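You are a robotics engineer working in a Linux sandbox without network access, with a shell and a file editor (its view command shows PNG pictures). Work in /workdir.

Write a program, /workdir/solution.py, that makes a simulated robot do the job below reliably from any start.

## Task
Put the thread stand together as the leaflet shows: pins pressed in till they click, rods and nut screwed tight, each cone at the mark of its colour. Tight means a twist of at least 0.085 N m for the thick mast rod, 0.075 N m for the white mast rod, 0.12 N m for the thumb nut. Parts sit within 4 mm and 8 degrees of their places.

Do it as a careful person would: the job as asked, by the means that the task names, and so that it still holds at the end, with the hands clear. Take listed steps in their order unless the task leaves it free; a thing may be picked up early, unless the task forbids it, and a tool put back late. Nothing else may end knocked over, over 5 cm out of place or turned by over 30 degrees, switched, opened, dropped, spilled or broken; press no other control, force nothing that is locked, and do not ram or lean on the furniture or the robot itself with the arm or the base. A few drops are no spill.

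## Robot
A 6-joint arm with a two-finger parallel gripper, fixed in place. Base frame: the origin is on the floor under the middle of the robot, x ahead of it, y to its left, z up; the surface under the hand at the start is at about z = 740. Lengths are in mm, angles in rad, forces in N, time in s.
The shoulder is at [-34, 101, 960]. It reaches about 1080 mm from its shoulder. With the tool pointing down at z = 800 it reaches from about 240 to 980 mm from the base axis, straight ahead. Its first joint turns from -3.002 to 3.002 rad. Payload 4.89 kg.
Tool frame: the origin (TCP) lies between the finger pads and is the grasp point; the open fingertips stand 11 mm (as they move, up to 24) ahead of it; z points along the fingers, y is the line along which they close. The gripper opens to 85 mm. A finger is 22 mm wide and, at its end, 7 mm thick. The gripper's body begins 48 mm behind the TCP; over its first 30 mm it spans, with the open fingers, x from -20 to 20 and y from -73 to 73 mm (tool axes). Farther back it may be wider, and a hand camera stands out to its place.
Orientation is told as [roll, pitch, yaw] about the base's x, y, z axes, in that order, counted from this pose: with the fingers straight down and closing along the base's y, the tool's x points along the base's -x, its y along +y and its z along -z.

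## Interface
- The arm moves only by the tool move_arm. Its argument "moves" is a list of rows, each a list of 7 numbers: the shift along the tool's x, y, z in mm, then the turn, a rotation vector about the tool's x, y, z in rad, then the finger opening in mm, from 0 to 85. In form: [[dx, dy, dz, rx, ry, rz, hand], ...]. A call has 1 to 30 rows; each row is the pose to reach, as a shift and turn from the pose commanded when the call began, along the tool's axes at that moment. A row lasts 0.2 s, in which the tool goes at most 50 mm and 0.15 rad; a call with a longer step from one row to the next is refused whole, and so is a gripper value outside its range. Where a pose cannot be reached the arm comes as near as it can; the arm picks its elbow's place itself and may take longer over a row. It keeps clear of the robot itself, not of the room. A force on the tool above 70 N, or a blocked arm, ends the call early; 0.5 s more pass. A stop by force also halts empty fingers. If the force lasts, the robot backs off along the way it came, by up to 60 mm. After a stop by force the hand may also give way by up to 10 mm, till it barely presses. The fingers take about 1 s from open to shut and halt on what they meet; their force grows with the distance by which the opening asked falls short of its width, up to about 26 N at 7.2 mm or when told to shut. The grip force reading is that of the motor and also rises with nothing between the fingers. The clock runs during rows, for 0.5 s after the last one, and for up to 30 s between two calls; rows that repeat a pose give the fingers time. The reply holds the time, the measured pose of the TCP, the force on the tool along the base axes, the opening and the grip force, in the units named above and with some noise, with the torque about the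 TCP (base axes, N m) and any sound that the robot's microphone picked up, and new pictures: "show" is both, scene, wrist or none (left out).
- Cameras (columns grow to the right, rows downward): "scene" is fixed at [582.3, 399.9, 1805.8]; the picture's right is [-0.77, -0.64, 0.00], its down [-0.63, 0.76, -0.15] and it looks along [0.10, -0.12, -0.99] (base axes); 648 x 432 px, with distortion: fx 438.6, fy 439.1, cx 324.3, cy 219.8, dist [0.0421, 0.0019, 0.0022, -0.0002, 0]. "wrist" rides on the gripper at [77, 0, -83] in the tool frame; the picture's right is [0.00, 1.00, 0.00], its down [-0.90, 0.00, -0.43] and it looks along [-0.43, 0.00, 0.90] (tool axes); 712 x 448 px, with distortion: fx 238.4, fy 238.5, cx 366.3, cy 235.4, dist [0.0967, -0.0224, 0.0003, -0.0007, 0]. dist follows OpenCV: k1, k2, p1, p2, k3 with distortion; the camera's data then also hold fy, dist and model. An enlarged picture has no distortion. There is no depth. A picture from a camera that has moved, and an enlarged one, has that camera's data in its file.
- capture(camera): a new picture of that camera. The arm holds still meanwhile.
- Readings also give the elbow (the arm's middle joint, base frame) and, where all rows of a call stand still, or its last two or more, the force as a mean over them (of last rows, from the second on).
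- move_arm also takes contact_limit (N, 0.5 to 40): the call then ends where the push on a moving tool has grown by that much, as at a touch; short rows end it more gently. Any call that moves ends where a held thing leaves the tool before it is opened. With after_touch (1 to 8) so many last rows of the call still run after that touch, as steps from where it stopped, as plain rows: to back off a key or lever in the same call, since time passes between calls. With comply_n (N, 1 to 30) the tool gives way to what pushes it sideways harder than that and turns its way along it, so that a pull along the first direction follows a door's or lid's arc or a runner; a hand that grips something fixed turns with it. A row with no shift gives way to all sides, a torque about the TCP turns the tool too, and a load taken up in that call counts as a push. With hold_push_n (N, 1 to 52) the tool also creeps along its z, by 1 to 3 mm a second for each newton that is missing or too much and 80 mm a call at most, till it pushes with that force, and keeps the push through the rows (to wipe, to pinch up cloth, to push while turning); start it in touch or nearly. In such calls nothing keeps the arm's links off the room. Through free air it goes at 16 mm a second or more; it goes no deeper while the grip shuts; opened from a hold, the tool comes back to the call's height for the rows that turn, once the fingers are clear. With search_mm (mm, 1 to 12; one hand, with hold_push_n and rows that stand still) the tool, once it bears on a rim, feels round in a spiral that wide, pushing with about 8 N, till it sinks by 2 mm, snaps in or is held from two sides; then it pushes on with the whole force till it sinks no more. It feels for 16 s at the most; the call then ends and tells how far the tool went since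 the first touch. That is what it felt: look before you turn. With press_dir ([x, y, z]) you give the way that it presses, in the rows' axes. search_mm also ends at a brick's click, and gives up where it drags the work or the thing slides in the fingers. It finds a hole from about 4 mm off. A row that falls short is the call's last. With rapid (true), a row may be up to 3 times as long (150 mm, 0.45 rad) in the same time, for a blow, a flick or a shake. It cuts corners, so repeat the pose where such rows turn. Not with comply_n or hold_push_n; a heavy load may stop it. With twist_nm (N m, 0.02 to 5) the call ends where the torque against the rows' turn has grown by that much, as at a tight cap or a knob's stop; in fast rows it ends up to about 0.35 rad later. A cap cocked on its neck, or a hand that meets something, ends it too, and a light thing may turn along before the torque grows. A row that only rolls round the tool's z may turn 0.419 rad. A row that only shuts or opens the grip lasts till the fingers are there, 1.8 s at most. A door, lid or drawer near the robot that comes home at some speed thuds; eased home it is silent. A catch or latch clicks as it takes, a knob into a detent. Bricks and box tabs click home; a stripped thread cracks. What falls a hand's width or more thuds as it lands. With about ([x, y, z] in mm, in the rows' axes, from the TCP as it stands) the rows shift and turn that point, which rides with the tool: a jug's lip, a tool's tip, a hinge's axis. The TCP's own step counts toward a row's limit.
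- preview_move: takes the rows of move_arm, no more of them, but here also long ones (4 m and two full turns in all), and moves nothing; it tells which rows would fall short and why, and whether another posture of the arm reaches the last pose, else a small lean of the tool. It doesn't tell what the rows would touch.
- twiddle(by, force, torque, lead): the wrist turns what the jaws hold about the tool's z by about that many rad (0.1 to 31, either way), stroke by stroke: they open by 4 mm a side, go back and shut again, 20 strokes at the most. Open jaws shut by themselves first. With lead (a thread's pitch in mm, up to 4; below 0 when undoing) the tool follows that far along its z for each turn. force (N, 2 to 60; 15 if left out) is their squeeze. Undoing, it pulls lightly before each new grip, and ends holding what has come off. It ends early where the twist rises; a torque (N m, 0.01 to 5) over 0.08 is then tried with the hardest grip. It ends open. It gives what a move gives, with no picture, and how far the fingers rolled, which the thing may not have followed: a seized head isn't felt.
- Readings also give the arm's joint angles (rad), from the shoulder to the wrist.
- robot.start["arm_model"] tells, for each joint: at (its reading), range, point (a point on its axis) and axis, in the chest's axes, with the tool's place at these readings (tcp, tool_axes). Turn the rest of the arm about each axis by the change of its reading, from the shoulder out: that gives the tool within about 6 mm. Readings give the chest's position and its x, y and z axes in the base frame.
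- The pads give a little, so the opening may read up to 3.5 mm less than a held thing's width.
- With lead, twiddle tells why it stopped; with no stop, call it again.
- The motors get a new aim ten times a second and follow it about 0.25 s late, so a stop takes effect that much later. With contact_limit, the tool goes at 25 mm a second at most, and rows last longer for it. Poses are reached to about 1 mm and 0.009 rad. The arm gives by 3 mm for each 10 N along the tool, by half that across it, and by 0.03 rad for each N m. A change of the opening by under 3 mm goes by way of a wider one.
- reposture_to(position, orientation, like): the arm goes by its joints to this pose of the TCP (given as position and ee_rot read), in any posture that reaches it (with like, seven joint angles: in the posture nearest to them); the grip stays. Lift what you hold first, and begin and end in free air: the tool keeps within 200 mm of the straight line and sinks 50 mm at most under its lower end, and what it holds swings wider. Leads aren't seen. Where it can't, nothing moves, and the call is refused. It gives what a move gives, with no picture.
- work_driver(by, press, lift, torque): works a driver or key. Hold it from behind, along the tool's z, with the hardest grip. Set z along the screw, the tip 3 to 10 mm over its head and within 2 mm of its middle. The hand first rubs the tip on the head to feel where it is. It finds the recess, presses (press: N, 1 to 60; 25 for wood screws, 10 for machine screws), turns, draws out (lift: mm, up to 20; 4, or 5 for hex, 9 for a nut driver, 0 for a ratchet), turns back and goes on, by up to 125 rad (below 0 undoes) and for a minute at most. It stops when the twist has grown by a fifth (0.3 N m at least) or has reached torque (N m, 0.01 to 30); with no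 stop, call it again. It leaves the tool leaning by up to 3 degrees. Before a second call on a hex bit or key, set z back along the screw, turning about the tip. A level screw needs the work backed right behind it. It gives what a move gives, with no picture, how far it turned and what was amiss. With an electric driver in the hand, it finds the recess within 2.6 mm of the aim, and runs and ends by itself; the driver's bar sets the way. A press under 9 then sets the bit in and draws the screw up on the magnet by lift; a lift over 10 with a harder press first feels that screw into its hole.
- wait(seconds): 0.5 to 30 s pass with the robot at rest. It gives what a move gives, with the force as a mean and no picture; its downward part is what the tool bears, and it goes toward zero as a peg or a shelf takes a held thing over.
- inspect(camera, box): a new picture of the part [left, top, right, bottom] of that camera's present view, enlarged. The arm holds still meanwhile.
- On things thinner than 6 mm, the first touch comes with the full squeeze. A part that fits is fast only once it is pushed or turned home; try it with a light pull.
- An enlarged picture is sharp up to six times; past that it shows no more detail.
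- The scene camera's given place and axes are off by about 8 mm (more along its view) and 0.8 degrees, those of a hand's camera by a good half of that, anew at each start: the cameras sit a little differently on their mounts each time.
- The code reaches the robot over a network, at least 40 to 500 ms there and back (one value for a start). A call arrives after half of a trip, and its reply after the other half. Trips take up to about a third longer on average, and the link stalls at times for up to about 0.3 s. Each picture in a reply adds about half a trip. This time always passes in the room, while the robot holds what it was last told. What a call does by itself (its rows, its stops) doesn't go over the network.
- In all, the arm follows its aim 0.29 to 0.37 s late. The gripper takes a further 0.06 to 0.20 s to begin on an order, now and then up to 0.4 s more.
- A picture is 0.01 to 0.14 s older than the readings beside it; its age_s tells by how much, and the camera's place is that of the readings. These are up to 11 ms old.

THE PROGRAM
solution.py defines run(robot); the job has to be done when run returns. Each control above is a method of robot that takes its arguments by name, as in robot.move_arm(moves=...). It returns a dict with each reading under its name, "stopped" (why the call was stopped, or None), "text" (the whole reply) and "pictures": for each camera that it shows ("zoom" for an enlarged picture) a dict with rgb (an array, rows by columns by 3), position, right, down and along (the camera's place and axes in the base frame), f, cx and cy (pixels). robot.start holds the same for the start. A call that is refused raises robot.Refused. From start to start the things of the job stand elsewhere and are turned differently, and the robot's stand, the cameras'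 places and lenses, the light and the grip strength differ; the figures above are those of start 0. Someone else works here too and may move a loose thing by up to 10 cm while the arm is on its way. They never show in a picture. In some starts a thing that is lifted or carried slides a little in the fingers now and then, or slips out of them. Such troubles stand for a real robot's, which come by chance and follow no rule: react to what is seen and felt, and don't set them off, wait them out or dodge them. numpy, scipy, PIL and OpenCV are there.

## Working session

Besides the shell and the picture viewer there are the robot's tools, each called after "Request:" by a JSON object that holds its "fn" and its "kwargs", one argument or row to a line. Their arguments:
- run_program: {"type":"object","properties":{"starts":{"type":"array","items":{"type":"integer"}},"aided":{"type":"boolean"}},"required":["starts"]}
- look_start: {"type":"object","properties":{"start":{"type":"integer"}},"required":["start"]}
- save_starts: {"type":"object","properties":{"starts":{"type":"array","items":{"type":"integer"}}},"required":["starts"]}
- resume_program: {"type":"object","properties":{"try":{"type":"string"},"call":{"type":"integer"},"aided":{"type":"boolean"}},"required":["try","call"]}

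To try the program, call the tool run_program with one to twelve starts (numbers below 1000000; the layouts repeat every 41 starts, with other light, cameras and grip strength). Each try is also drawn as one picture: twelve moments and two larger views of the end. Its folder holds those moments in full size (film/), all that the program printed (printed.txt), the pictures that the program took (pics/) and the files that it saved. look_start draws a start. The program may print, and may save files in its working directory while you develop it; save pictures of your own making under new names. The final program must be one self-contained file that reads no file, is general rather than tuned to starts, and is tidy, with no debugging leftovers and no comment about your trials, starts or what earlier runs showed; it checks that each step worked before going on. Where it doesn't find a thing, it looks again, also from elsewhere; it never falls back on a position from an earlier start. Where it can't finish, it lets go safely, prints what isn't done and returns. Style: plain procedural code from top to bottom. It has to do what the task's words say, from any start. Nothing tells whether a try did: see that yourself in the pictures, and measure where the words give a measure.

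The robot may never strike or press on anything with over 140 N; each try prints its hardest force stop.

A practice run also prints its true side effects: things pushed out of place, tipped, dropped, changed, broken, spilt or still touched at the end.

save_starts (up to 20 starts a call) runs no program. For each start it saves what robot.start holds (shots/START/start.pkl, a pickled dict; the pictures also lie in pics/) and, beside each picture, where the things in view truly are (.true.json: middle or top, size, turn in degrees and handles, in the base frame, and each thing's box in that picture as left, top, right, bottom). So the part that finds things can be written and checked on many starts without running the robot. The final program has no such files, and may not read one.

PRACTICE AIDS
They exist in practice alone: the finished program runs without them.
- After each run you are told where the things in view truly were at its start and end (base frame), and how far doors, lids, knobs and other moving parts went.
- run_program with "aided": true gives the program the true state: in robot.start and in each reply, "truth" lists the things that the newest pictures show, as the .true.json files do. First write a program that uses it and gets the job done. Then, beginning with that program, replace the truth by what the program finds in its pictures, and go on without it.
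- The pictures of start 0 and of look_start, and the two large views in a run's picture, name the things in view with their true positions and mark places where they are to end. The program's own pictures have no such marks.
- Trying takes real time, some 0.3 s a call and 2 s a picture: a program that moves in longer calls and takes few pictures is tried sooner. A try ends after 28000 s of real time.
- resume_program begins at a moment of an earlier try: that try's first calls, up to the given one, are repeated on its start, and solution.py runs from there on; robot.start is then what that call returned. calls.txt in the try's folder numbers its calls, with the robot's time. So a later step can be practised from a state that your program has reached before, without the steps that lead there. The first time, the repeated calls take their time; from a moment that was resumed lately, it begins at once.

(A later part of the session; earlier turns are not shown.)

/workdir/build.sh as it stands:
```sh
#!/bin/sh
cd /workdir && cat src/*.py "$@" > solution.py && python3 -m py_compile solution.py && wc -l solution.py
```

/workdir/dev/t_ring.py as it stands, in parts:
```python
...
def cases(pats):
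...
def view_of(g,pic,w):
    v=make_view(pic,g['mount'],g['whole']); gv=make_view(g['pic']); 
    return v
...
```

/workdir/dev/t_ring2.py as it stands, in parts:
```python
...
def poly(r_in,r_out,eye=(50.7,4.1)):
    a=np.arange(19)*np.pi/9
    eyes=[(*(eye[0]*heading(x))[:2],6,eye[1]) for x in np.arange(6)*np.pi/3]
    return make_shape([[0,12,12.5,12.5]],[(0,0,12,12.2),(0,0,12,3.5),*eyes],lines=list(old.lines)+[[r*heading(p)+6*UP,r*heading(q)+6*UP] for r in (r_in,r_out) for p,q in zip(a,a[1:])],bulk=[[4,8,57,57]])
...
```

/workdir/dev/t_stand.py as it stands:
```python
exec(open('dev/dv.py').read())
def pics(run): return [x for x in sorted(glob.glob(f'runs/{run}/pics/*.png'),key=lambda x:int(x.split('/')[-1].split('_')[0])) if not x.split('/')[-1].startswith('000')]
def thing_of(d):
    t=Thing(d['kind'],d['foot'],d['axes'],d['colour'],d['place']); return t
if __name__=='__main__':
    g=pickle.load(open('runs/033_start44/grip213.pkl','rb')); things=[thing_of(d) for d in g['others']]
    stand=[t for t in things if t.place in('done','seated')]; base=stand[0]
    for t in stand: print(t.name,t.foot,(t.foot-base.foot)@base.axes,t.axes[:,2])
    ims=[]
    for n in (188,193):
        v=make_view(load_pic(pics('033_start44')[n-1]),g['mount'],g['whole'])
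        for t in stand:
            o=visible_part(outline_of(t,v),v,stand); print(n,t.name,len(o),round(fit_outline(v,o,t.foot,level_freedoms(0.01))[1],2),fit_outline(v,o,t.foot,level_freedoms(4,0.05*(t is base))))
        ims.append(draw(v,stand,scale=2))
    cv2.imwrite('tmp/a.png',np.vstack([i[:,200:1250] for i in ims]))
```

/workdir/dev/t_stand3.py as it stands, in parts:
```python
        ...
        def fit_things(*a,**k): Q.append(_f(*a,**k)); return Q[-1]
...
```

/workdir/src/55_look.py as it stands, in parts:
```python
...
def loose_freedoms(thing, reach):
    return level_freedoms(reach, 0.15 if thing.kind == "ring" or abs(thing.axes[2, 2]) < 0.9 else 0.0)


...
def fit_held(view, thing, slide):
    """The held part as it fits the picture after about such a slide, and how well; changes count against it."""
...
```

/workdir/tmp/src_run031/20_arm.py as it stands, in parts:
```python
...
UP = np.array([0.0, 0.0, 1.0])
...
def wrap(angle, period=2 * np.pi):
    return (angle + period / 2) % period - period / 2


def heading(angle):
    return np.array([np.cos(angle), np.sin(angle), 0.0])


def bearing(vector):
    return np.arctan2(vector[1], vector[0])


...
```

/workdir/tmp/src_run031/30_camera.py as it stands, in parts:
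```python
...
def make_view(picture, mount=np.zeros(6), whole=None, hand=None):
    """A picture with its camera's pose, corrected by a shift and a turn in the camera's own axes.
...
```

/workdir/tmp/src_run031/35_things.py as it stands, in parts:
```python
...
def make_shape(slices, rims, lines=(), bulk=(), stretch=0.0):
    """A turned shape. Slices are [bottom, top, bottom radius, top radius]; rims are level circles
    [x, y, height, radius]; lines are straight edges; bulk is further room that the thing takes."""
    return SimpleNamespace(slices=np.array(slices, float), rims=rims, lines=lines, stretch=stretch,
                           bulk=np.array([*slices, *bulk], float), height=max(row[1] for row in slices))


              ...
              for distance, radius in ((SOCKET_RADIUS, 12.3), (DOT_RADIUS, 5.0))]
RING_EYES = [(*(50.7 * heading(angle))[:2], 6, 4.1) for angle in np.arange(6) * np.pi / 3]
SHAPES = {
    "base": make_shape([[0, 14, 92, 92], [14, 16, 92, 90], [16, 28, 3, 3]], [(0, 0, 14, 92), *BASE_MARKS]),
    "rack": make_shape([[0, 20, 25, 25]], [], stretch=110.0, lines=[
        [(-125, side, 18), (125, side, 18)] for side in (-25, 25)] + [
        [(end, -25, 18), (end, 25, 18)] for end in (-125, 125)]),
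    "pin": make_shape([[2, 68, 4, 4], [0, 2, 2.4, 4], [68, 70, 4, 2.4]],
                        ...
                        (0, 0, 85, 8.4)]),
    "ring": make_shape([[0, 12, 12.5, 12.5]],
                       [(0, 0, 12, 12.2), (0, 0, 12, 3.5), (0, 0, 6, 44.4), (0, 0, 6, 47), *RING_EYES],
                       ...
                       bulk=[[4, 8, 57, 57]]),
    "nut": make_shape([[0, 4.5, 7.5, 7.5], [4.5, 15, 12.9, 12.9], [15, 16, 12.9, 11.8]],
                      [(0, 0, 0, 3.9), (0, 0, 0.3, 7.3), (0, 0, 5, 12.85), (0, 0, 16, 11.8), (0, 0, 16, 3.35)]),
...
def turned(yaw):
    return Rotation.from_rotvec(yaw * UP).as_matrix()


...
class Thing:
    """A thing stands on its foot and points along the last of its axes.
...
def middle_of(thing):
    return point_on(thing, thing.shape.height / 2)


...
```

```bash
cd /workdir && sed -i "1s/.*/exec(open('dev\/t_ring.py').read().rsplit('if __name__',1)[0])/" dev/t_ring2.py && python3 dev/t_ring2.py
```

```text
034_start25 173 0.43 0.57 0.60 0.59 0.67 0.54 0.62 0.60 0.64 lean 0.6 z -0.7
034_start25 175 0.41 0.57 0.60 0.64 0.71 0.61 0.63 0.70 0.72 lean 0.3 z -0.4
034_start44 150 0.62 0.60 0.67 0.70 0.70 0.64 0.65 0.70 0.71 lean 0.6 z -0.4
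034_start44 167 0.48 0.43 0.65 0.52 0.76 0.53 0.55 0.47 0.76 lean 0.4 z -2.5
031_start32 98 0.58 0.55 0.63 0.62 0.64 0.58 0.61 0.64 0.66 lean 0.4 z -0.6
031_start32 112 0.67 0.63 0.67 0.73 0.77 0.66 0.70 0.79 0.81 lean 0.4 z -0.8
031_start33 97 0.66 0.61 0.65 0.69 0.73 0.58 0.61 0.71 0.72 lean 0.4 z -0.5
031_start33 112 0.58 0.61 0.66 0.73 0.76 0.62 0.65 0.74 0.75 lean 0.4 z -0.5
031_start34 97 0.65 0.60 0.66 0.71 0.70 0.61 0.63 0.70 0.71 lean 0.6 z -0.5
031_start34 111 0.65 0.61 0.64 0.71 0.74 0.60 0.63 0.72 0.74 lean 0.5 z -0.7
031_start35 179 0.65 0.62 0.67 0.66 0.64 0.59 0.63 0.71 0.70 lean 0.7 z -0.3
031_start35 193 0.70 0.66 0.68 0.76 0.79 0.70 0.73 0.79 0.79 lean 0.5 z -0.6
031_start36 98 0.66 0.62 0.61 0.68 0.67 0.63 0.66 0.69 0.68 lean 0.5 z -0.1
031_start36 112 0.67 0.64 0.71 0.74 0.76 0.68 0.69 0.75 0.75 lean 0.2 z -0.3
031_start37 107 0.57 0.55 0.63 0.65 0.72 0.61 0.61 0.66 0.70 lean 0.7 z -0.8
031_start37 121 0.58 0.58 0.66 0.67 0.72 0.59 0.66 0.67 0.71 lean 0.4 z -0.8
031_start38 107 0.66 0.62 0.66 0.69 0.71 0.61 0.63 0.71 0.71 lean 0.4 z -0.3
031_start38 121 0.65 0.60 0.66 0.72 0.74 0.65 0.66 0.72 0.74 lean 0.1 z -0.5
031_start39 114 0.62 0.64 0.71 0.68 0.73 0.60 0.65 0.69 0.71 lean 0.7 z -0.5
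031_start39 128 0.64 0.62 0.64 0.71 0.73 0.58 0.65 0.73 0.74 lean 0.4 z -0.5
031_start40 125 0.64 0.54 0.64 0.64 0.66 0.57 0.64 0.64 0.71 lean 1.0 z -1.0
031_start40 140 0.67 0.62 0.70 0.72 0.77 0.65 0.66 0.76 0.78 lean 0.1 z -0.6
031_start68 102 0.62 0.56 0.62 0.66 0.69 0.55 0.58 0.67 0.70 lean 0.9 z -0.7
031_start68 116 0.65 0.63 0.68 0.74 0.76 0.57 0.69 0.74 0.76 lean 0.3 z -0.6
031_start69 101 0.66 0.64 0.66 0.69 0.72 0.56 0.69 0.72 0.74 lean 0.8 z -0.7
031_start69 115 0.62 0.56 0.60 0.66 0.70 0.60 0.67 0.67 0.68 lean 0.6 z -0.7
031_start99 99 0.64 0.59 0.64 0.61 0.65 0.59 0.59 0.63 0.66 lean 0.9 z -0.6
031_start99 113 0.61 0.56 0.61 0.67 0.70 0.59 0.65 0.69 0.71 lean 0.4 z -0.6
('circle', 0) 0.59 0.43
('circle', 1) 0.65 0.6
('p44.6/47.4', 0) 0.68 0.52
('p44.6/47.4', 1) 0.72 0.64
('p44.8/47.2', 0) 0.6 0.53
('p44.8/47.2', 1) 0.64 0.55
('p44.4/47.6', 0) 0.69 0.47
('p44.4/47.6', 1) 0.72 0.64
```

```bash
cd /workdir && cat > dev/t_ring3.py <<'E'
exec(open('dev/t_ring2.py').read().split("shapes=")[0])
new=poly(44.5,47.5); A=[]
for gp in sorted(glob.glob('runs/02[58]_*/grip*.pkl')+glob.glob('runs/03[23]_*/grip*.pkl')):
    g=pickle.load(open(gp,'rb'))
    if g['thing']['kind']!='ring' or not g['truth']: continue
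    v=make_view(g['pic'],g['mount'],g['whole'],g['hand']); row=[]
    for sh in (old,new):
        t=thing_of(g['thing']); t.shape=sh
        q,s=max((fit_held(v,t,sl) for sl in (None,*range(-15,30,5))),key=lambda f:f[0])
        e=(np.array(g['truth'][0]['centre'])-middle_of(s))@g['hand'][1]
        row+=[q,*e,np.degrees(np.arccos(min(1,s.axes[2,2])))-g['truth'][0]['tilt'],wrap(np.degrees(bearing(s.axes[:,0]))-g['truth'][0]['yaw'],60)]
    A.append(row)
A=np.array(A); print(len(A)); print(np.median(A,0),A.std(0),A.min(0),A.max(0),sep='\n')
B=[]
for run,m,g,others,ring,pic,w in cases(['029','031']):
    if m[2]!='loose': continue
    v=view_of(g,pic,w); foot=np.array([float(x) for x in m[3].split()]); row=[]
    for sh in (old,new):
        best=(0,)
        for yaw in np.arange(0,2.1,0.2):
            r=Thing('ring',foot,turned(yaw)); r.shape=sh; best=max(best,(fit_things(v,[r],loose_freedoms(r,3)),np.linalg.norm(r.foot-foot)))
        row+=best
    B.append(row)
B=np.array(B); print(len(B),np.median(B,0),B.min(0),B.max(0))
E
time python3 dev/t_ring3.py
```

```text
28
[ 0.63 -0.2  -0.07 -0.26  0.65  0.16  0.75  0.2  -0.02 -0.02  0.52  0.27]
[0.04 0.77 0.7  0.55 0.8  0.32 0.04 0.64 0.69 0.46 0.58 0.36]
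[ 0.55 -1.92 -1.2  -1.59 -0.68 -0.53  0.61 -1.35 -1.08 -1.21 -0.77 -0.64]
[0.73 1.44 1.21 0.71 3.15 0.93 0.82 1.31 1.13 0.76 1.6  0.76]
130 [0.58 0.17 0.63 0.25] [0. 0. 0. 0.] [0.81 6.25 0.88 6.38]
real	1m7.058s
user	1m30.978s
sys	0m1.417s
```

```bash
cd /workdir && python3 - <<'E'
p='src/35_things.py'; s=open(p).read()
s=s.replace('''RING_EYES = [(*(50.7 * heading(angle))[:2], 6, 4.1) for angle in np.arange(6) * np.pi / 3]
''','''RING_EYES = [(*(50.7 * heading(angle))[:2], 6, 4.1) for angle in np.arange(6) * np.pi / 3]
RING_SPOKES = [[distance * heading(angle) + side * heading(angle + np.pi / 2) + 6 * UP for distance in (15, 43)]
               for angle in THIRDS for side in (-1.1, 1.1)]
RING_WIRE = [[radius * heading((corner + end) * np.pi / 9) + 6 * UP for end in (0, 1)]
             for corner in range(18) for radius in (44.5, 47.5)]
''')
a=s.index('    "ring": make_shape('); b=s.index('    "nut": make_shape(')
s=s[:a]+'''    "ring": make_shape([[0, 12, 12.5, 12.5]], [(0, 0, 12, 12.2), (0, 0, 12, 3.5), *RING_EYES],
                       lines=RING_SPOKES + RING_WIRE, bulk=[[4, 8, 57, 57]]),
'''+s[b:]
open(p,'w').write(s)
E
python3 dev/lint.py; ./build.sh; (time (python3 dev/plansim.py 0 2 - > tmp/ps0.txt 2>&1 & python3 dev/plansim.py 1 2 - > tmp/ps1.txt 2>&1; wait)); tail -n 30 tmp/ps0.txt tmp/ps1.txt | cut -c1-120
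```

```text
unused top: []
attrs never read: set()
long: []
2057 solution.py
==> tmp/ps0.txt <==
0 None ok | | 
14 None ok | | 
16 None ok | | 
18 None ok | | 
20 None ok | | 
22 None ok | | 
24 None ok | | 
26 None ok | put holder | 
28 None ok | put green cone put holder | the green cone was in the way. 
30 None ok | | 
32 None ok | put green cone | the green cone was in the way. 
34 None ok | | 
36 None ok | | 
38 None ok | | 
40 None ok | | 
43 None ok | | 
45 None ok | | 
47 None ok | | 
49 None ok | | 
51 None ok | | 
53 None ok | | 
56 None ok | | 
58 None ok | | 
60 None ok | | 
69 None ok | put green cone put holder | the green cone was in the way. 

==> tmp/ps1.txt <==
13 None ok | put red cone | 
15 None ok | | 
17 None ok | | 
19 None ok | | 
21 None ok | | 
23 None ok | | 
25 None ok | | 
27 None ok | put green cone put red cone | the green cone was in the way. 
29 None ok | | 
31 None ok | | 
33 None ok | | 
35 None ok | | 
37 None ok | | 
39 None ok | | 
42 None ok | | 
44 None ok | | 
46 None ok | | 
48 None ok | | 
50 None ok | | 
52 None ok | | 
55 None ok | | 
57 None ok | | 
59 None ok | | 
68 None ok | put green cone put red cone | the green cone was in the way. 
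99 None ok | | 
real	2m44.657s
user	5m9.033s
sys	0m0.312s
```

```bash
cd /workdir && ./build.sh dev/trace.py
```

```text
2157 solution.py
```

Request:
{"fn": "run_program", "kwargs": {
  "starts": [328,329,330,331,332,333,334,335,336,337,338,339]
}}

```text
start 328: the program ran to its end; ended at 1682 s after 785 calls; force stops 0; side effects: none; picture: runs/035_start328/film.png
truly, at the start (base frame, mm): thread stand base middle [722.0, 266.0, 754.0], turned -109.0 degrees; cone holder middle [556.0, 348.0, 758.0], turned 118.0 degrees; red thread cone middle [768.0, 545.0, 782.0], turned 131.0 degrees; cone holder middle [650.0, 464.0, 758.0], turned -66.0 degrees; green thread cone middle [897.0, 390.0, 782.0], turned -51.0 degrees; cone holder middle [848.0, 444.0, 758.0], turned 137.0 degrees; blue thread cone middle [520.0, 544.0, 782.0], turned 170.0 degrees; thread guide ring middle [546.0, 33.0, 746.0], turned -34.0 degrees; spool pin middle [620.0, 121.0, 780.0], turned -99.0 degrees; spool pin middle [664.0, 114.0, 780.0], turned -99.0 degrees; spool pin middle [708.0, 107.0, 780.0], turned -99.0 degrees; thick mast rod middle [763.0, 98.0, 793.0], turned -99.0 degrees; white mast rod middle [817.0, 89.0, 793.0], turned -99.0 degrees; thumb nut middle [868.0, 25.0, 748.0], turned 148.0 degrees; pink kit box right front ear middle [555.0, -159.0, 741.0], turned to -0.0 degrees (shut 90.0, open 0.0); pink kit box inner wall middle [662.0, -124.0, 741.0], turned to 0.0 degrees (shut 90.0, open 0.0)
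truly, at the end (base frame, mm): thread stand base middle [720.0, 266.0, 754.0], turned -110.0 degrees; red thread cone middle [711.0, 318.0, 798.0], turned 167.0 degrees; green thread cone middle [679.0, 233.0, 798.0], turned -58.0 degrees; blue thread cone middle [769.0, 249.0, 798.0], turned 139.0 degrees; thread guide ring middle [721.0, 266.0, 923.0], turned 40.0 degrees; spool pin middle [711.0, 317.0, 780.0], turned -39.0 degrees; thick mast rod middle [720.0, 266.0, 805.0], turned -87.0 degrees; white mast rod middle [720.0, 266.0, 890.0], turned -148.0 degrees; thumb nut middle [720.0, 266.0, 937.0], turned 20.0 degrees; pin block middle [718.0, 105.0, 750.0], turned -99.0 degrees; pink kit box right front ear middle [555.0, -159.0, 741.0], turned to -0.0 degrees (shut 90.0, open 0.0)
truly, parts that move: pink kit box right front ear turns from 90 (shut) to 0 (open) degrees: -0 at the start, -0 to -0 on the way, -0 at the end; pink kit box inner wall turns from 90 (shut) to 0 (open) degrees: 0 at the start, 0 to 0 on the way, 0 at the end; pink kit box right side turns from 90 (shut) to 0 (open) degrees: -0 at the start, -0 to -0 on the way, -0 at the end; pink kit box left front ear turns from 90 (shut) to 0 (open) degrees: -0 at the start, -0 to -0 on the way, -0 at the end
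The thread stand is assembled.

start 329: the program ran to its end; ended at 1611 s after 727 calls; force stops 0; side effects: none; picture: runs/035_start329/film.png
truly, at the start (base frame, mm): thread stand base middle [678.0, 298.0, 754.0], turned -99.0 degrees; cone holder middle [679.0, 597.0, 758.0], turned -26.0 degrees; red thread cone middle [833.0, 550.0, 782.0], turned 73.0 degrees; cone holder middle [814.0, 400.0, 758.0], turned -64.0 degrees; green thread cone middle [908.0, 497.0, 782.0], turned -17.0 degrees; cone holder middle [549.0, 561.0, 758.0], turned 18.0 degrees; blue thread cone middle [761.0, 498.0, 782.0], turned -161.0 degrees; thread guide ring middle [466.0, 197.0, 746.0], turned -119.0 degrees; spool pin middle [584.0, 156.0, 780.0], turned -99.0 degrees; spool pin middle [629.0, 149.0, 780.0], turned -99.0 degrees; spool pin middle [673.0, 142.0, 780.0], turned -99.0 degrees; thick mast rod middle [727.0, 133.0, 793.0], turned -99.0 degrees; white mast rod middle [782.0, 124.0, 793.0], turned -99.0 degrees; thumb nut middle [821.0, 53.0, 748.0], turned 13.0 degrees; pin block middle [683.0, 140.0, 750.0], turned -99.0 degrees
truly, at the end (base frame, mm): thread stand base middle [677.0, 297.0, 754.0], turned -99.0 degrees; red thread cone middle [659.0, 346.0, 798.0], turned 24.0 degrees; green thread cone middle [644.0, 256.0, 798.0], turned -29.0 degrees; cone holder middle [659.0, 346.0, 774.0], turned -65.0 degrees; blue thread cone middle [728.0, 287.0, 798.0], turned -176.0 degrees; thread guide ring middle [678.0, 297.0, 923.0], turned -69.0 degrees; spool pin middle [659.0, 346.0, 780.0], turned -137.0 degrees; thick mast rod middle [677.0, 297.0, 805.0], turned -15.0 degrees; white mast rod middle [677.0, 297.0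, 890.0], turned -14.0 degrees; thumb nut middle [677.0, 297.0, 937.0], turned 45.0 degrees; pin block middle [683.0, 139.0, 750.0], turned -99.0 degrees; pink kit box right front ear middle [520.0, -123.0, 741.0], turned to -0.0 degrees (shut 90.0, open 0.0); pink kit box inner wall middle [626.0, -88.0, 741.0], turned to 0.0 degrees (shut 90.0, open 0.0)
truly, parts that move: pink kit box right front ear turns from 90 (shut) to 0 (open) degrees: -0 at the start, -0 to -0 on the way, -0 at the end; pink kit box inner wall turns from 90 (shut) to 0 (open) degrees: 0 at the start, 0 to 0 on the way, 0 at the end; pink kit box left front ear turns from 90 (shut) to 0 (open) degrees: -0 at the start, -0 to -0 on the way, -0 at the end
The thread stand is assembled.

start 330: the program ran to its end; ended at 2704 s after 1361 calls; force stops 0; side effects: none; picture: runs/035_start330/film.png
truly, at the start (base frame, mm): thread stand base middle [318.0, 638.0, 754.0], turned -66.0 degrees; cone holder middle [183.0, 464.0, 758.0], turned -93.0 degrees; red thread cone middle [284.0, 981.0, 782.0], turned -65.0 degrees; cone holder middle [91.0, 709.0, 758.0], turned 18.0 degrees; green thread cone middle [236.0, 879.0, 782.0], turned -3.0 degrees; cone holder middle [93.0, 568.0, 758.0], turned -110.0 degrees; blue thread cone middle [108.0, 820.0, 782.0], turned -4.0 degrees; thread guide ring middle [286.0, 305.0, 746.0], turned 114.0 degrees; spool pin middle [353.0, 473.0, 780.0], turned -54.0 degrees; spool pin middle [389.0, 500.0, 780.0], turned -54.0 degrees; spool pin middle [425.0, 526.0, 780.0], turned -54.0 degrees; thick mast rod middle [470.0, 559.0, 793.0], turned -54.0 degrees; white mast rod middle [514.0, 591.0, 793.0], turned -54.0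 degrees; thumb nut middle [610.0, 455.0, 748.0], turned -146.0 degrees; pin block middle [433.0, 532.0, 750.0], turned -54.0 degrees
truly, at the end (base frame, mm): thread stand base middle [317.0, 638.0, 754.0], turned -66.0 degrees; cone holder middle [275.0, 669.0, 774.0], turned -47.0 degrees; red thread cone middle [276.0, 669.0, 798.0], turned -133.0 degrees; green thread cone middle [311.0, 587.0, 798.0], turned -19.0 degrees; blue thread cone middle [364.0, 660.0, 798.0], turned -27.0 degrees; thread guide ring middle [317.0, 637.0, 923.0], turned -162.0 degrees; spool pin middle [275.0, 669.0, 780.0], turned -95.0 degrees; thick mast rod middle [317.0, 638.0, 805.0], turned 29.0 degrees; white mast rod middle [317.0, 638.0, 890.0], turned 30.0 degrees; thumb nut middle [317.0, 638.0, 937.0], turned -111.0 degrees; pin block middle [433.0, 533.0, 750.0], turned -54.0 degrees; pink kit box right front ear middle [505.0, 230.0, 741.0], turned to -0.0 degrees (shut 90.0, open 0.0)
truly, parts that move: pink kit box right side turns from 90 (shut) to 0 (open) degrees: -0 at the start, -0 to -0 on the way, -0 at the end; pink kit box right front ear turns from 90 (shut) to 0 (open) degrees: -0 at the start, -0 to -0 on the way, -0 at the end; pink kit box inner wall turns from 90 (shut) to 0 (open) degrees: 0 at the start, 0 to 0 on the way, 0 at the end; pink kit box wall top turns from 90 (shut) to 0 (open) degrees: -0 at the start, -0 to -0 on the way, -0 at the end; pink kit box left front ear turns from 90 (shut) to 0 (open) degrees: -0 at the start, -0 to -0 on the way, -0 at the end; pink kit box front wall turns from 90 (shut) to 0 (open) degrees: -0 at the start, -0 to -0 on the way, -0 at the end
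Trying again: the nut does not get tight.
The thread stand is assembled.

start 331: the program ran to its end; ended at 1685 s after 826 calls; force stops 0; side effects: none; picture: runs/035_start331/film.png
truly, at the start (base frame, mm): thread stand base middle [713.0, 354.0, 754.0], turned -104.0 degrees; cone holder middle [764.0, 609.0, 758.0], turned -162.0 degrees; red thread cone middle [826.0, 548.0, 782.0], turned -104.0 degrees; cone holder middle [650.0, 589.0, 758.0], turned -170.0 degrees; green thread cone middle [963.0, 557.0, 782.0], turned 95.0 degrees; cone holder middle [548.0, 423.0, 758.0], turned 154.0 degrees; blue thread cone middle [481.0, 527.0, 782.0], turned 65.0 degrees; thread guide ring middle [531.0, 85.0, 746.0], turned -56.0 degrees; spool pin middle [620.0, 191.0, 780.0], turned -99.0 degrees; spool pin middle [664.0, 184.0, 780.0], turned -99.0 degrees; spool pin middle [708.0, 177.0, 780.0], turned -99.0 degrees; thick mast rod middle [763.0, 168.0, 793.0], turned -99.0 degrees; white mast rod middle [817.0, 160.0, 793.0], turned -99.0 degrees; thumb nut middle [829.0, 67.0, 748.0], turned -68.0 degrees; pin block middle [718.0, 175.0, 750.0], turned -99.0 degrees
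truly, at the end (base frame, mm): thread stand base middle [712.0, 354.0, 754.0], turned -104.0 degrees; red thread cone middle [697.0, 404.0, 798.0], turned -158.0 degrees; green thread cone middle [675.0, 317.0, 798.0], turned 137.0 degrees; cone holder middle [697.0, 404.0, 774.0], turned -165.0 degrees; blue thread cone middle [763.0, 342.0, 798.0], turned 41.0 degrees; thread guide ring middle [712.0, 355.0, 923.0], turned 46.0 degrees; spool pin middle [698.0, 404.0, 780.0], turned -37.0 degrees; thick mast rod middle [712.0, 354.0, 805.0], turned -83.0 degrees; white mast rod middle [712.0, 354.0, 890.0], turned -13.0 degrees; thumb nut middle [712.0, 354.0, 937.0], turned -40.0 degrees; pin block middle [718.0, 175.0, 750.0], turned -99.0 degrees; pink kit box right front ear middle [555.0, -88.0, 741.0], turned to -0.0 degrees (shut 90.0, open 0.0)
truly, parts that move: pink kit box right front ear turns from 90 (shut) to 0 (open) degrees: -0 at the start, -0 to -0 on the way, -0 at the end; pink kit box right side turns from 90 (shut) to 0 (open) degrees: -0 at the start, -0 to -0 on the way, -0 at the end; pink kit box inner wall turns from 90 (shut) to 0 (open) degrees: 0 at the start, 0 to 0 on the way, 0 at the end; pink kit box left front ear turns from 90 (shut) to 0 (open) degrees: -0 at the start, -0 to -0 on the way, -0 at the end
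The thread stand is assembled.

start 332: the program ran to its end; ended at 1754 s after 783 calls; force stops 0; side effects: none; picture: runs/035_start332/film.png
truly, at the start (base frame, mm): thread stand base middle [678.0, 369.0, 754.0], turned -99.0 degrees; cone holder middle [565.0, 535.0, 758.0], turned -44.0 degrees; red thread cone middle [696.0, 636.0, 782.0], turned 123.0 degrees; cone holder middle [591.0, 641.0, 758.0], turned 88.0 degrees; green thread cone middle [755.0, 547.0, 782.0], turned -100.0 degrees; cone holder middle [876.0, 575.0, 758.0], turned 68.0 degrees; blue thread cone middle [465.0, 523.0, 782.0], turned -108.0 degrees; thread guide ring middle [472.0, 173.0, 746.0], turned -148.0 degrees; spool pin middle [615.0, 218.0, 780.0], turned -105.0 degrees; spool pin middle [658.0, 206.0, 780.0], turned -105.0 degrees; spool pin middle [702.0, 194.0, 780.0], turned -105.0 degrees; thick mast rod middle [755.0, 180.0, 793.0], turned -105.0 degrees; white mast rod middle [808.0, 165.0, 793.0], turned -105.0 degrees; thumb nut middle [662.0, 96.0, 748.0], turned -98.0 degrees
truly, at the end (base frame, mm): thread stand base middle [677.0, 369.0, 754.0], turned -99.0 degrees; cone holder middle [658.0, 417.0, 774.0], turned 5.0 degrees; red thread cone middle [657.0, 417.0, 798.0], turned 161.0 degrees; green thread cone middle [644.0, 329.0, 798.0], turned -111.0 degrees; blue thread cone middle [727.0, 361.0, 798.0], turned -131.0 degrees; thread guide ring middle [677.0, 369.0, 923.0], turned -69.0 degrees; spool pin middle [658.0, 417.0, 780.0], turned -141.0 degrees; thick mast rod middle [677.0, 369.0, 805.0], turned -18.0 degrees; white mast rod middle [677.0, 369.0, 890.0], turned -17.0 degrees; thumb nut middle [677.0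, 369.0, 937.0], turned -68.0 degrees; pin block middle [711.0, 192.0, 750.0], turned -105.0 degrees; pink kit box right front ear middle [520.0, -53.0, 741.0], turned to -0.0 degrees (shut 90.0, open 0.0); pink kit box inner wall middle [626.0, -18.0, 741.0], turned to 0.0 degrees (shut 90.0, open 0.0); pink kit box wall top middle [622.0, -44.0, 741.0], turned to -0.0 degrees (shut 90.0, open 0.0)
truly, parts that move: pink kit box right front ear turns from 90 (shut) to 0 (open) degrees: -0 at the start, -0 to -0 on the way, -0 at the end; pink kit box inner wall turns from 90 (shut) to 0 (open) degrees: 0 at the start, 0 to 0 on the way, 0 at the end; pink kit box wall top turns from 90 (shut) to 0 (open) degrees: -0 at the start, -0 to -0 on the way, -0 at the end
The thread stand is assembled.

start 333: the program ran to its end; ended at 1733 s after 902 calls; force stops 0; side effects: none; picture: runs/035_start333/film.png
truly, at the start (base frame, mm): thread stand base middle [717.0, 283.0, 754.0], turned -121.0 degrees; cone holder middle [477.0, 381.0, 758.0], turned 20.0 degrees; red thread cone middle [841.0, 528.0, 782.0], turned 55.0 degrees; cone holder middle [964.0, 441.0, 758.0], turned 76.0 degrees; green thread cone middle [841.0, 416.0, 782.0], turned -28.0 degrees; cone holder middle [952.0, 511.0, 758.0], turned -150.0 degrees; blue thread cone middle [709.0, 551.0, 782.0], turned 165.0 degrees; thread guide ring middle [514.0, 54.0, 746.0], turned -115.0 degrees; spool pin middle [546.0, 143.0, 780.0], turned -105.0 degrees; spool pin middle [590.0, 131.0, 780.0], turned -105.0 degrees; spool pin middle [633.0, 119.0, 780.0], turned -105.0 degrees; thick mast rod middle [686.0, 105.0, 793.0], turned -105.0 degrees; white mast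 rod middle [739.0, 90.0, 793.0], turned -105.0 degrees; thumb nut middle [806.0, 31.0, 748.0], turned -73.0 degrees; pin block middle [643.0, 117.0, 750.0], turned -105.0 degrees
truly, at the end (base frame, mm): thread stand base middle [717.0, 283.0, 754.0], turned -122.0 degrees; red thread cone middle [718.0, 334.0, 798.0], turned 95.0 degrees; cone holder middle [671.0, 257.0, 774.0], turned 37.0 degrees; green thread cone middle [671.0, 257.0, 798.0], turned -37.0 degrees; blue thread cone middle [761.0, 255.0, 798.0], turned 133.0 degrees; thread guide ring middle [717.0, 283.0, 923.0], turned -92.0 degrees; spool pin middle [718.0, 335.0, 780.0], turned -54.0 degrees; thick mast rod middle [717.0, 283.0, 805.0], turned -21.0 degrees; white mast rod middle [717.0, 283.0, 890.0], turned -36.0 degrees; thumb nut middle [717.0, 283.0, 937.0], turned -45.0 degrees; pin block middle [642.0, 116.0, 750.0], turned -106.0 degrees
truly, parts that move: pink kit box right front ear turns from 90 (shut) to 0 (open) degrees: -0 at the start, -0 to -0 on the way, -0 at the end; pink kit box right side turns from 90 (shut) to 0 (open) degrees: -0 at the start, -0 to -0 on the way, -0 at the end; pink kit box inner wall turns from 90 (shut) to 0 (open) degrees: 0 at the start, 0 to 0 on the way, 0 at the end; pink kit box wall top turns from 90 (shut) to 0 (open) degrees: -0 at the start, -0 to -0 on the way, -0 at the end; pink kit box left front ear turns from 90 (shut) to 0 (open) degrees: -0 at the start, -0 to -0 on the way, -0 at the end
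The thread stand is assembled.

start 334: the program ran to its end; ended at 5 s after 3 calls; force stops 0; side effects: none; picture: runs/035_start334/film.png
truly, at the start (base frame, mm): thread stand base middle [188.0, -456.0, 754.0], turned 46.0 degrees; cone holder middle [481.0, -681.0, 758.0], turned 165.0 degrees; red thread cone middle [383.0, -767.0, 782.0], turned -87.0 degrees; cone holder middle [451.0, -832.0, 758.0], turned -41.0 degrees; green thread cone middle [256.0, -772.0, 782.0], turned 144.0 degrees; cone holder middle [302.0, -634.0, 758.0], turned -29.0 degrees; blue thread cone middle [492.0, -549.0, 782.0], turned 126.0 degrees; thread guide ring middle [-22.0, -562.0, 746.0], turned -50.0 degrees; spool pin middle [106.0, -665.0, 780.0], turned 146.0 degrees; spool pin middle [81.0, -702.0, 780.0], turned 146.0 degrees; spool pin middle [56.0, -740.0, 780.0], turned 146.0 degrees; thick mast rod middle [25.0, -785.0, 793.0], turned 146.0 degrees; white mast rod middle [-6.0, -831.0, 793.0], turned 146.0 degrees; thumb nut middle [-67.0, -743.0, 748.0], turned -113.0 degrees; pink kit box right front ear middle [-194.0, -520.0, 741.0], turned to -0.0 degrees (shut 90.0, open 0.0); pink kit box right side middle [-295.0, -504.0, 741.0], turned to -0.0 degrees (shut 90.0, open 0.0)
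truly, at the end (base frame, mm): thread stand base middle [188.0, -456.0, 754.0], turned 46.0 degrees; cone holder middle [481.0, -681.0, 758.0], turned 165.0 degrees; red thread cone middle [383.0, -767.0, 782.0], turned -87.0 degrees; cone holder middle [451.0, -832.0, 758.0], turned -41.0 degrees; green thread cone middle [256.0, -772.0, 782.0], turned 144.0 degrees; cone holder middle [302.0, -634.0, 758.0], turned -29.0 degrees; blue thread cone middle [492.0, -549.0, 782.0], turned 126.0 degrees; spool pin middle [106.0, -665.0, 780.0], turned 146.0 degrees; spool pin middle [81.0, -702.0, 780.0], turned 146.0 degrees; spool pin middle [56.0, -740.0, 780.0], turned 146.0 degrees; thick mast rod middle [25.0, -785.0, 793.0], turned 146.0 degrees; white mast rod middle [-6.0, -831.0, 793.0], turned 146.0 degrees; thumb nut middle [-67.0, -743.0, 748.0], turned -113.0 degrees; pink kit box right front ear middle [-194.0, -520.0, 741.0], turned to -0.0 degrees (shut 90.0, open 0.0); pink kit box inner wall middle [-159.0, -627.0, 741.0], turned to 0.0 degrees (shut 90.0, open 0.0); pink kit box wall top middle [-185.0, -622.0, 741.0], turned to -0.0 degrees (shut 90.0, open 0.0)
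truly, parts that move: pink kit box right front ear turns from 90 (shut) to 0 (open) degrees: -0 at the start, -0 to -0 on the way, -0 at the end; pink kit box right side turns from 90 (shut) to 0 (open) degrees: -0 at the start, -0 to -0 on the way, -0 at the end; pink kit box inner wall turns from 90 (shut) to 0 (open) degrees: 0 at the start, 0 to 0 on the way, 0 at the end; pink kit box wall top turns from 90 (shut) to 0 (open) degrees: -0 at the start, -0 to -0 on the way, -0 at the end
Trying again: the arm stopped: out of reach.
Trying again: the arm stopped: out of reach.
Stopped: the arm stopped: out of reach. Not done: thick rod, pin, pin, pin, holder, holder, holder, red cone, green cone, blue cone, white rod, ring, nut.
Trying again: the place is out of reach.
Trying again: the place is out of reach.
The hand could not be taken clear: the place is out of reach.

start 335: the program ran to its end; ended at 1960 s after 915 calls; force stops 0; side effects: none; picture: runs/035_start335/film.png
truly, at the start (base frame, mm): thread stand base middle [642.0, 263.0, 754.0], turned -99.0 degrees; cone holder middle [482.0, 355.0, 758.0], turned 147.0 degrees; red thread cone middle [902.0, 495.0, 782.0], turned 162.0 degrees; cone holder middle [692.0, 506.0, 758.0], turned -115.0 degrees; green thread cone middle [827.0, 387.0, 782.0], turned -122.0 degrees; cone holder middle [556.0, 605.0, 758.0], turned 7.0 degrees; blue thread cone middle [605.0, 475.0, 782.0], turned 120.0 degrees; thread guide ring middle [371.0, 14.0, 746.0], turned -52.0 degrees; spool pin middle [506.0, 134.0, 780.0], turned -106.0 degrees; spool pin middle [550.0, 121.0, 780.0], turned -106.0 degrees; spool pin middle [593.0, 109.0, 780.0], turned -106.0 degrees; thick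 mast rod middle [646.0, 94.0, 793.0], turned -106.0 degrees; white mast rod middle [699.0, 79.0, 793.0], turned -106.0 degrees; thumb nut middle [837.0, -22.0, 748.0], turned -155.0 degrees; pink kit box right front ear middle [484.0, -159.0, 741.0], turned to -0.0 degrees (shut 90.0, open 0.0); pink kit box inner wall middle [591.0, -124.0, 741.0], turned to 0.0 degrees (shut 90.0, open 0.0)
truly, at the end (base frame, mm): thread stand base middle [642.0, 263.0, 754.0], turned -99.0 degrees; cone holder middle [624.0, 312.0, 774.0], turned 84.0 degrees; red thread cone middle [625.0, 311.0, 798.0], turned 117.0 degrees; green thread cone middle [609.0, 223.0, 798.0], turned -121.0 degrees; blue thread cone middle [693.0, 256.0, 798.0], turned 100.0 degrees; thread guide ring middle [641.0, 263.0, 923.0], turned -70.0 degrees; spool pin middle [623.0, 311.0, 780.0], turned -143.0 degrees; thick mast rod middle [642.0, 263.0, 805.0], turned -21.0 degrees; white mast rod middle [642.0, 263.0, 890.0], turned -19.0 degrees; thumb nut middle [642.0, 263.0, 937.0], turned -115.0 degrees; pin block middle [601.0, 107.0, 750.0], turned -106.0 degrees; pink kit box inner wall middle [591.0, -124.0, 741.0], turned to 0.0 degrees (shut 90.0, open 0.0)
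truly, parts that move: pink kit box right front ear turns from 90 (shut) to 0 (open) degrees: -0 at the start, -0 to -0 on the way, -0 at the end; pink kit box inner wall turns from 90 (shut) to 0 (open) degrees: 0 at the start, 0 to 0 on the way, 0 at the end; pink kit box right side turns from 90 (shut) to 0 (open) degrees: -0 at the start, -0 to -0 on the way, -0 at the end; pink kit box left front ear turns from 90 (shut) to 0 (open) degrees: -0 at the start, -0 to -0 on the way, -0 at the end
Trying again: the ring is not where it was seen.
The thread stand is assembled.

start 336: the program ran to its end; ended at 1744 s after 871 calls; force stops 0; side effects: none; picture: runs/035_start336/film.png
truly, at the start (base frame, mm): thread stand base middle [565.0, -235.0, 754.0], turned 72.0 degrees; cone holder middle [916.0, -320.0, 758.0], turned 47.0 degrees; red thread cone middle [798.0, -297.0, 782.0], turned -105.0 degrees; cone holder middle [866.0, -227.0, 758.0], turned 108.0 degrees; green thread cone middle [777.0, -438.0, 782.0], turned -23.0 degrees; cone holder middle [773.0, -82.0, 758.0], turned -156.0 degrees; blue thread cone middle [753.0, -165.0, 782.0], turned 122.0 degrees; thread guide ring middle [354.0, -360.0, 746.0], turned -165.0 degrees; spool pin middle [517.0, -427.0, 780.0], turned -158.0 degrees; spool pin middle [534.0, -468.0, 780.0], turned -158.0 degrees; spool pin middle [550.0, -510.0, 780.0], turned -158.0 degrees; thick mast rod middle [571.0, -561.0, 793.0], turned -158.0 degrees; white mast rod middle [591.0, -612.0, 793.0], turned -158.0 degrees; thumb nut middle [554.0, -693.0, 748.0], turned -171.0 degrees
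truly, at the end (base frame, mm): thread stand base middle [565.0, -235.0, 754.0], turned 72.0 degrees; red thread cone middle [577.0, -286.0, 798.0], turned -116.0 degrees; green thread cone middle [605.0, -201.0, 798.0], turned 24.0 degrees; blue thread cone middle [516.0, -218.0, 798.0], turned 108.0 degrees; thread guide ring middle [566.0, -234.0, 923.0], turned -139.0 degrees; spool pin middle [604.0, -200.0, 780.0], turned -101.0 degrees; thick mast rod middle [565.0, -235.0, 805.0], turned -114.0 degrees; white mast rod middle [565.0, -235.0, 890.0], turned -70.0 degrees; thumb nut middle [565.0, -235.0, 937.0], turned -140.0 degrees
truly, parts that move: pink kit box inner wall turns from 90 (shut) to 0 (open) degrees: 0 at the start, 0 to 0 on the way, 0 at the end; pink kit box right front ear turns from 90 (shut) to 0 (open) degrees: -0 at the start, -0 to -0 on the way, -0 at the end; pink kit box left front ear turns from 90 (shut) to 0 (open) degrees: -0 at the start, -0 to -0 on the way, -0 at the end
The thread stand is assembled.

start 337: the program ran to its end; ended at 1949 s after 801 calls; force stops 0; side effects: none; picture: runs/035_start337/film.png
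truly, at the start (base frame, mm): thread stand base middle [725.0, 363.0, 754.0], turned -97.0 degrees; cone holder middle [755.0, 593.0, 758.0], turned -18.0 degrees; red thread cone middle [676.0, 622.0, 782.0], turned 145.0 degrees; cone holder middle [886.0, 538.0, 758.0], turned -4.0 degrees; green thread cone middle [939.0, 486.0, 782.0], turned -119.0 degrees; cone holder middle [641.0, 524.0, 758.0], turned -78.0 degrees; blue thread cone middle [500.0, 564.0, 782.0], turned -77.0 degrees; thread guide ring middle [541.0, 132.0, 746.0], turned 146.0 degrees; spool pin middle [608.0, 230.0, 780.0], turned -125.0 degrees; spool pin middle [645.0, 204.0, 780.0], turned -125.0 degrees; spool pin middle [682.0, 178.0, 780.0], turned -125.0 degrees; thick mast rod middle [727.0, 146.0, 793.0], turned -125.0 degrees; white mast rod middle [772.0, 115.0, 793.0], turned -125.0 degrees; thumb nut middle [894.0, 54.0, 748.0], turned -108.0 degrees; pink kit box right side middle [539.0, -189.0, 741.0], turned to -0.0 degrees (shut 90.0, open 0.0); pink kit box right front ear middle [555.0, -88.0, 741.0], turned to -0.0 degrees (shut 90.0, open 0.0)
truly, at the end (base frame, mm): thread stand base middle [724.0, 363.0, 754.0], turned -97.0 degrees; red thread cone middle [704.0, 412.0, 798.0], turned 80.0 degrees; green thread cone middle [693.0, 322.0, 798.0], turned -124.0 degrees; cone holder middle [704.0, 412.0, 774.0], turned -149.0 degrees; blue thread cone middle [776.0, 357.0, 798.0], turned -102.0 degrees; thread guide ring middle [724.0, 364.0, 923.0], turned 173.0 degrees; thick mast rod middle [724.0, 363.0, 805.0], turned -131.0 degrees; white mast rod middle [724.0, 363.0, 890.0], turned -95.0 degrees; thumb nut middle [724.0, 363.0, 937.0], turned -142.0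 degrees; pin block middle [690.0, 173.0, 750.0], turned -125.0 degrees; pink kit box right front ear middle [555.0, -88.0, 741.0], turned to -0.0 degrees (shut 90.0, open 0.0)
truly, parts that move: pink kit box right side turns from 90 (shut) to 0 (open) degrees: -0 at the start, -0 to -0 on the way, -0 at the end; pink kit box right front ear turns from 90 (shut) to 0 (open) degrees: -0 at the start, -0 to -0 on the way, -0 at the end; pink kit box inner wall turns from 90 (shut) to 0 (open) degrees: 0 at the start, 0 to 0 on the way, 0 at the end; pink kit box left front ear turns from 90 (shut) to 0 (open) degrees: -0 at the start, -0 to -0 on the way, -0 at the end
Trying again: the thick rod sticks.
The thread stand is assembled.

start 338: the program ran to its end; ended at 1972 s after 783 calls; force stops 0; side effects: none; picture: runs/035_start338/film.png
truly, at the start (base frame, mm): thread stand base middle [675.0, 392.0, 754.0], turned -106.0 degrees; cone holder middle [445.0, 410.0, 758.0], turned -133.0 degrees; red thread cone middle [742.0, 576.0, 782.0], turned 54.0 degrees; cone holder middle [611.0, 561.0, 758.0], turned 55.0 degrees; green thread cone middle [852.0, 567.0, 782.0], turned 158.0 degrees; cone holder middle [672.0, 689.0, 758.0], turned -71.0 degrees; blue thread cone middle [531.0, 584.0, 782.0], turned 9.0 degrees; thread guide ring middle [447.0, 180.0, 746.0], turned -38.0 degrees; spool pin middle [555.0, 228.0, 780.0], turned -113.0 degrees; spool pin middle [596.0, 211.0, 780.0], turned -113.0 degrees; spool pin middle [638.0, 193.0, 780.0], turned -113.0 degrees; thick mast rod middle [688.0, 172.0, 793.0], turned -113.0 degrees; white mast rod middle [739.0, 150.0, 793.0], turned -113.0 degrees; thumb nut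 middle [872.0, 101.0, 748.0], turned -5.0 degrees; pink kit box right front ear middle [520.0, -53.0, 741.0], turned to -0.0 degrees (shut 90.0, open 0.0); pink kit box front wall middle [618.0, -70.0, 741.0], turned to -0.0 degrees (shut 90.0, open 0.0)
truly, at the end (base frame, mm): thread stand base middle [675.0, 392.0, 754.0], turned -106.0 degrees; red thread cone middle [663.0, 442.0, 798.0], turned 84.0 degrees; green thread cone middle [638.0, 355.0, 798.0], turned 149.0 degrees; blue thread cone middle [726.0, 377.0, 798.0], turned -13.0 degrees; thread guide ring middle [675.0, 392.0, 923.0], turned 43.0 degrees; spool pin middle [662.0, 442.0, 780.0], turned -54.0 degrees; thick mast rod middle [675.0, 392.0, 805.0], turned -24.0 degrees; white mast rod middle [675.0, 392.0, 890.0], turned -22.0 degrees; thumb nut middle [675.0, 392.0, 937.0], turned 29.0 degrees; pin block middle [647.0, 189.0, 750.0], turned -113.0 degrees; pink kit box right front ear middle [520.0, -53.0, 741.0], turned to -0.0 degrees (shut 90.0, open 0.0); pink kit box inner wall middle [626.0, -18.0, 741.0], turned to 0.0 degrees (shut 90.0, open 0.0)
truly, parts that move: pink kit box right front ear turns from 90 (shut) to 0 (open) degrees: -0 at the start, -0 to -0 on the way, -0 at the end; pink kit box front wall turns from 90 (shut) to 0 (open) degrees: -0 at the start, -0 to -0 on the way, -0 at the end; pink kit box right side turns from 90 (shut) to 0 (open) degrees: -0 at the start, -0 to -0 on the way, -0 at the end; pink kit box inner wall turns from 90 (shut) to 0 (open) degrees: 0 at the start, 0 to 0 on the way, 0 at the end; pink kit box left front ear turns from 90 (shut) to 0 (open) degrees: -0 at the start, -0 to -0 on the way, -0 at the end
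The thread stand is assembled.

start 339: the program ran to its end; ended at 1712 s after 725 calls; force stops 0; side effects: none; picture: runs/035_start339/film.png
truly, at the start (base frame, mm): thread stand base middle [368.0, 590.0, 754.0], turned -54.0 degrees; cone holder middle [157.0, 633.0, 758.0], turned -121.0 degrees; red thread cone middle [160.0, 766.0, 782.0], turned 71.0 degrees; cone holder middle [327.0, 774.0, 758.0], turned -97.0 degrees; green thread cone middle [416.0, 857.0, 782.0], turned 83.0 degrees; cone holder middle [401.0, 760.0, 758.0], turned -73.0 degrees; blue thread cone middle [10.0, 629.0, 782.0], turned -75.0 degrees; thread guide ring middle [364.0, 221.0, 746.0], turned 73.0 degrees; spool pin middle [459.0, 457.0, 780.0], turned -68.0 degrees; spool pin middle [500.0, 474.0, 780.0], turned -68.0 degrees; spool pin middle [542.0, 491.0, 780.0], turned -68.0 degrees; thick mast rod middle [593.0, 512.0, 793.0], turned -68.0 degrees; white mast rod middle [644.0, 533.0, 793.0], turned -68.0 degrees; thumb nut middle [507.0, 420.0, 748.0], turned -61.0 degrees; pink kit box right front ear middle [555.0, 180.0, 741.0], turned to -0.0 degrees (shut 90.0, open 0.0); pink kit box right side middle [615.0, 97.0, 741.0], turned to -0.0 degrees (shut 90.0, open 0.0)
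truly, at the end (base frame, mm): thread stand base middle [368.0, 589.0, 754.0], turned -54.0 degrees; red thread cone middle [321.0, 610.0, 798.0], turned 13.0 degrees; green thread cone middle [374.0, 537.0, 798.0], turned 80.0 degrees; blue thread cone middle [410.0, 619.0, 798.0], turned -109.0 degrees; thread guide ring middle [368.0, 589.0, 923.0], turned 95.0 degrees; thick mast rod middle [368.0, 589.0, 805.0], turned 19.0 degrees; white mast rod middle [368.0, 589.0, 890.0], turned 19.0 degrees; thumb nut middle [368.0, 589.0, 937.0], turned -118.0 degrees; pin block middle [552.0, 494.0, 750.0], turned -68.0 degrees
truly, parts that move: pink kit box right front ear turns from 90 (shut) to 0 (open) degrees: -0 at the start, -0 to -0 on the way, -0 at the end; pink kit box right side turns from 90 (shut) to 0 (open) degrees: -0 at the start, -0 to -0 on the way, -0 at the end; pink kit box inner wall turns from 90 (shut) to 0 (open) degrees: 0 at the start, 0 to 0 on the way, 0 at the end; pink kit box left front ear turns from 90 (shut) to 0 (open) degrees: -0 at the start, -0 to -0 on the way, -0 at the end
The thread stand is assembled.
```

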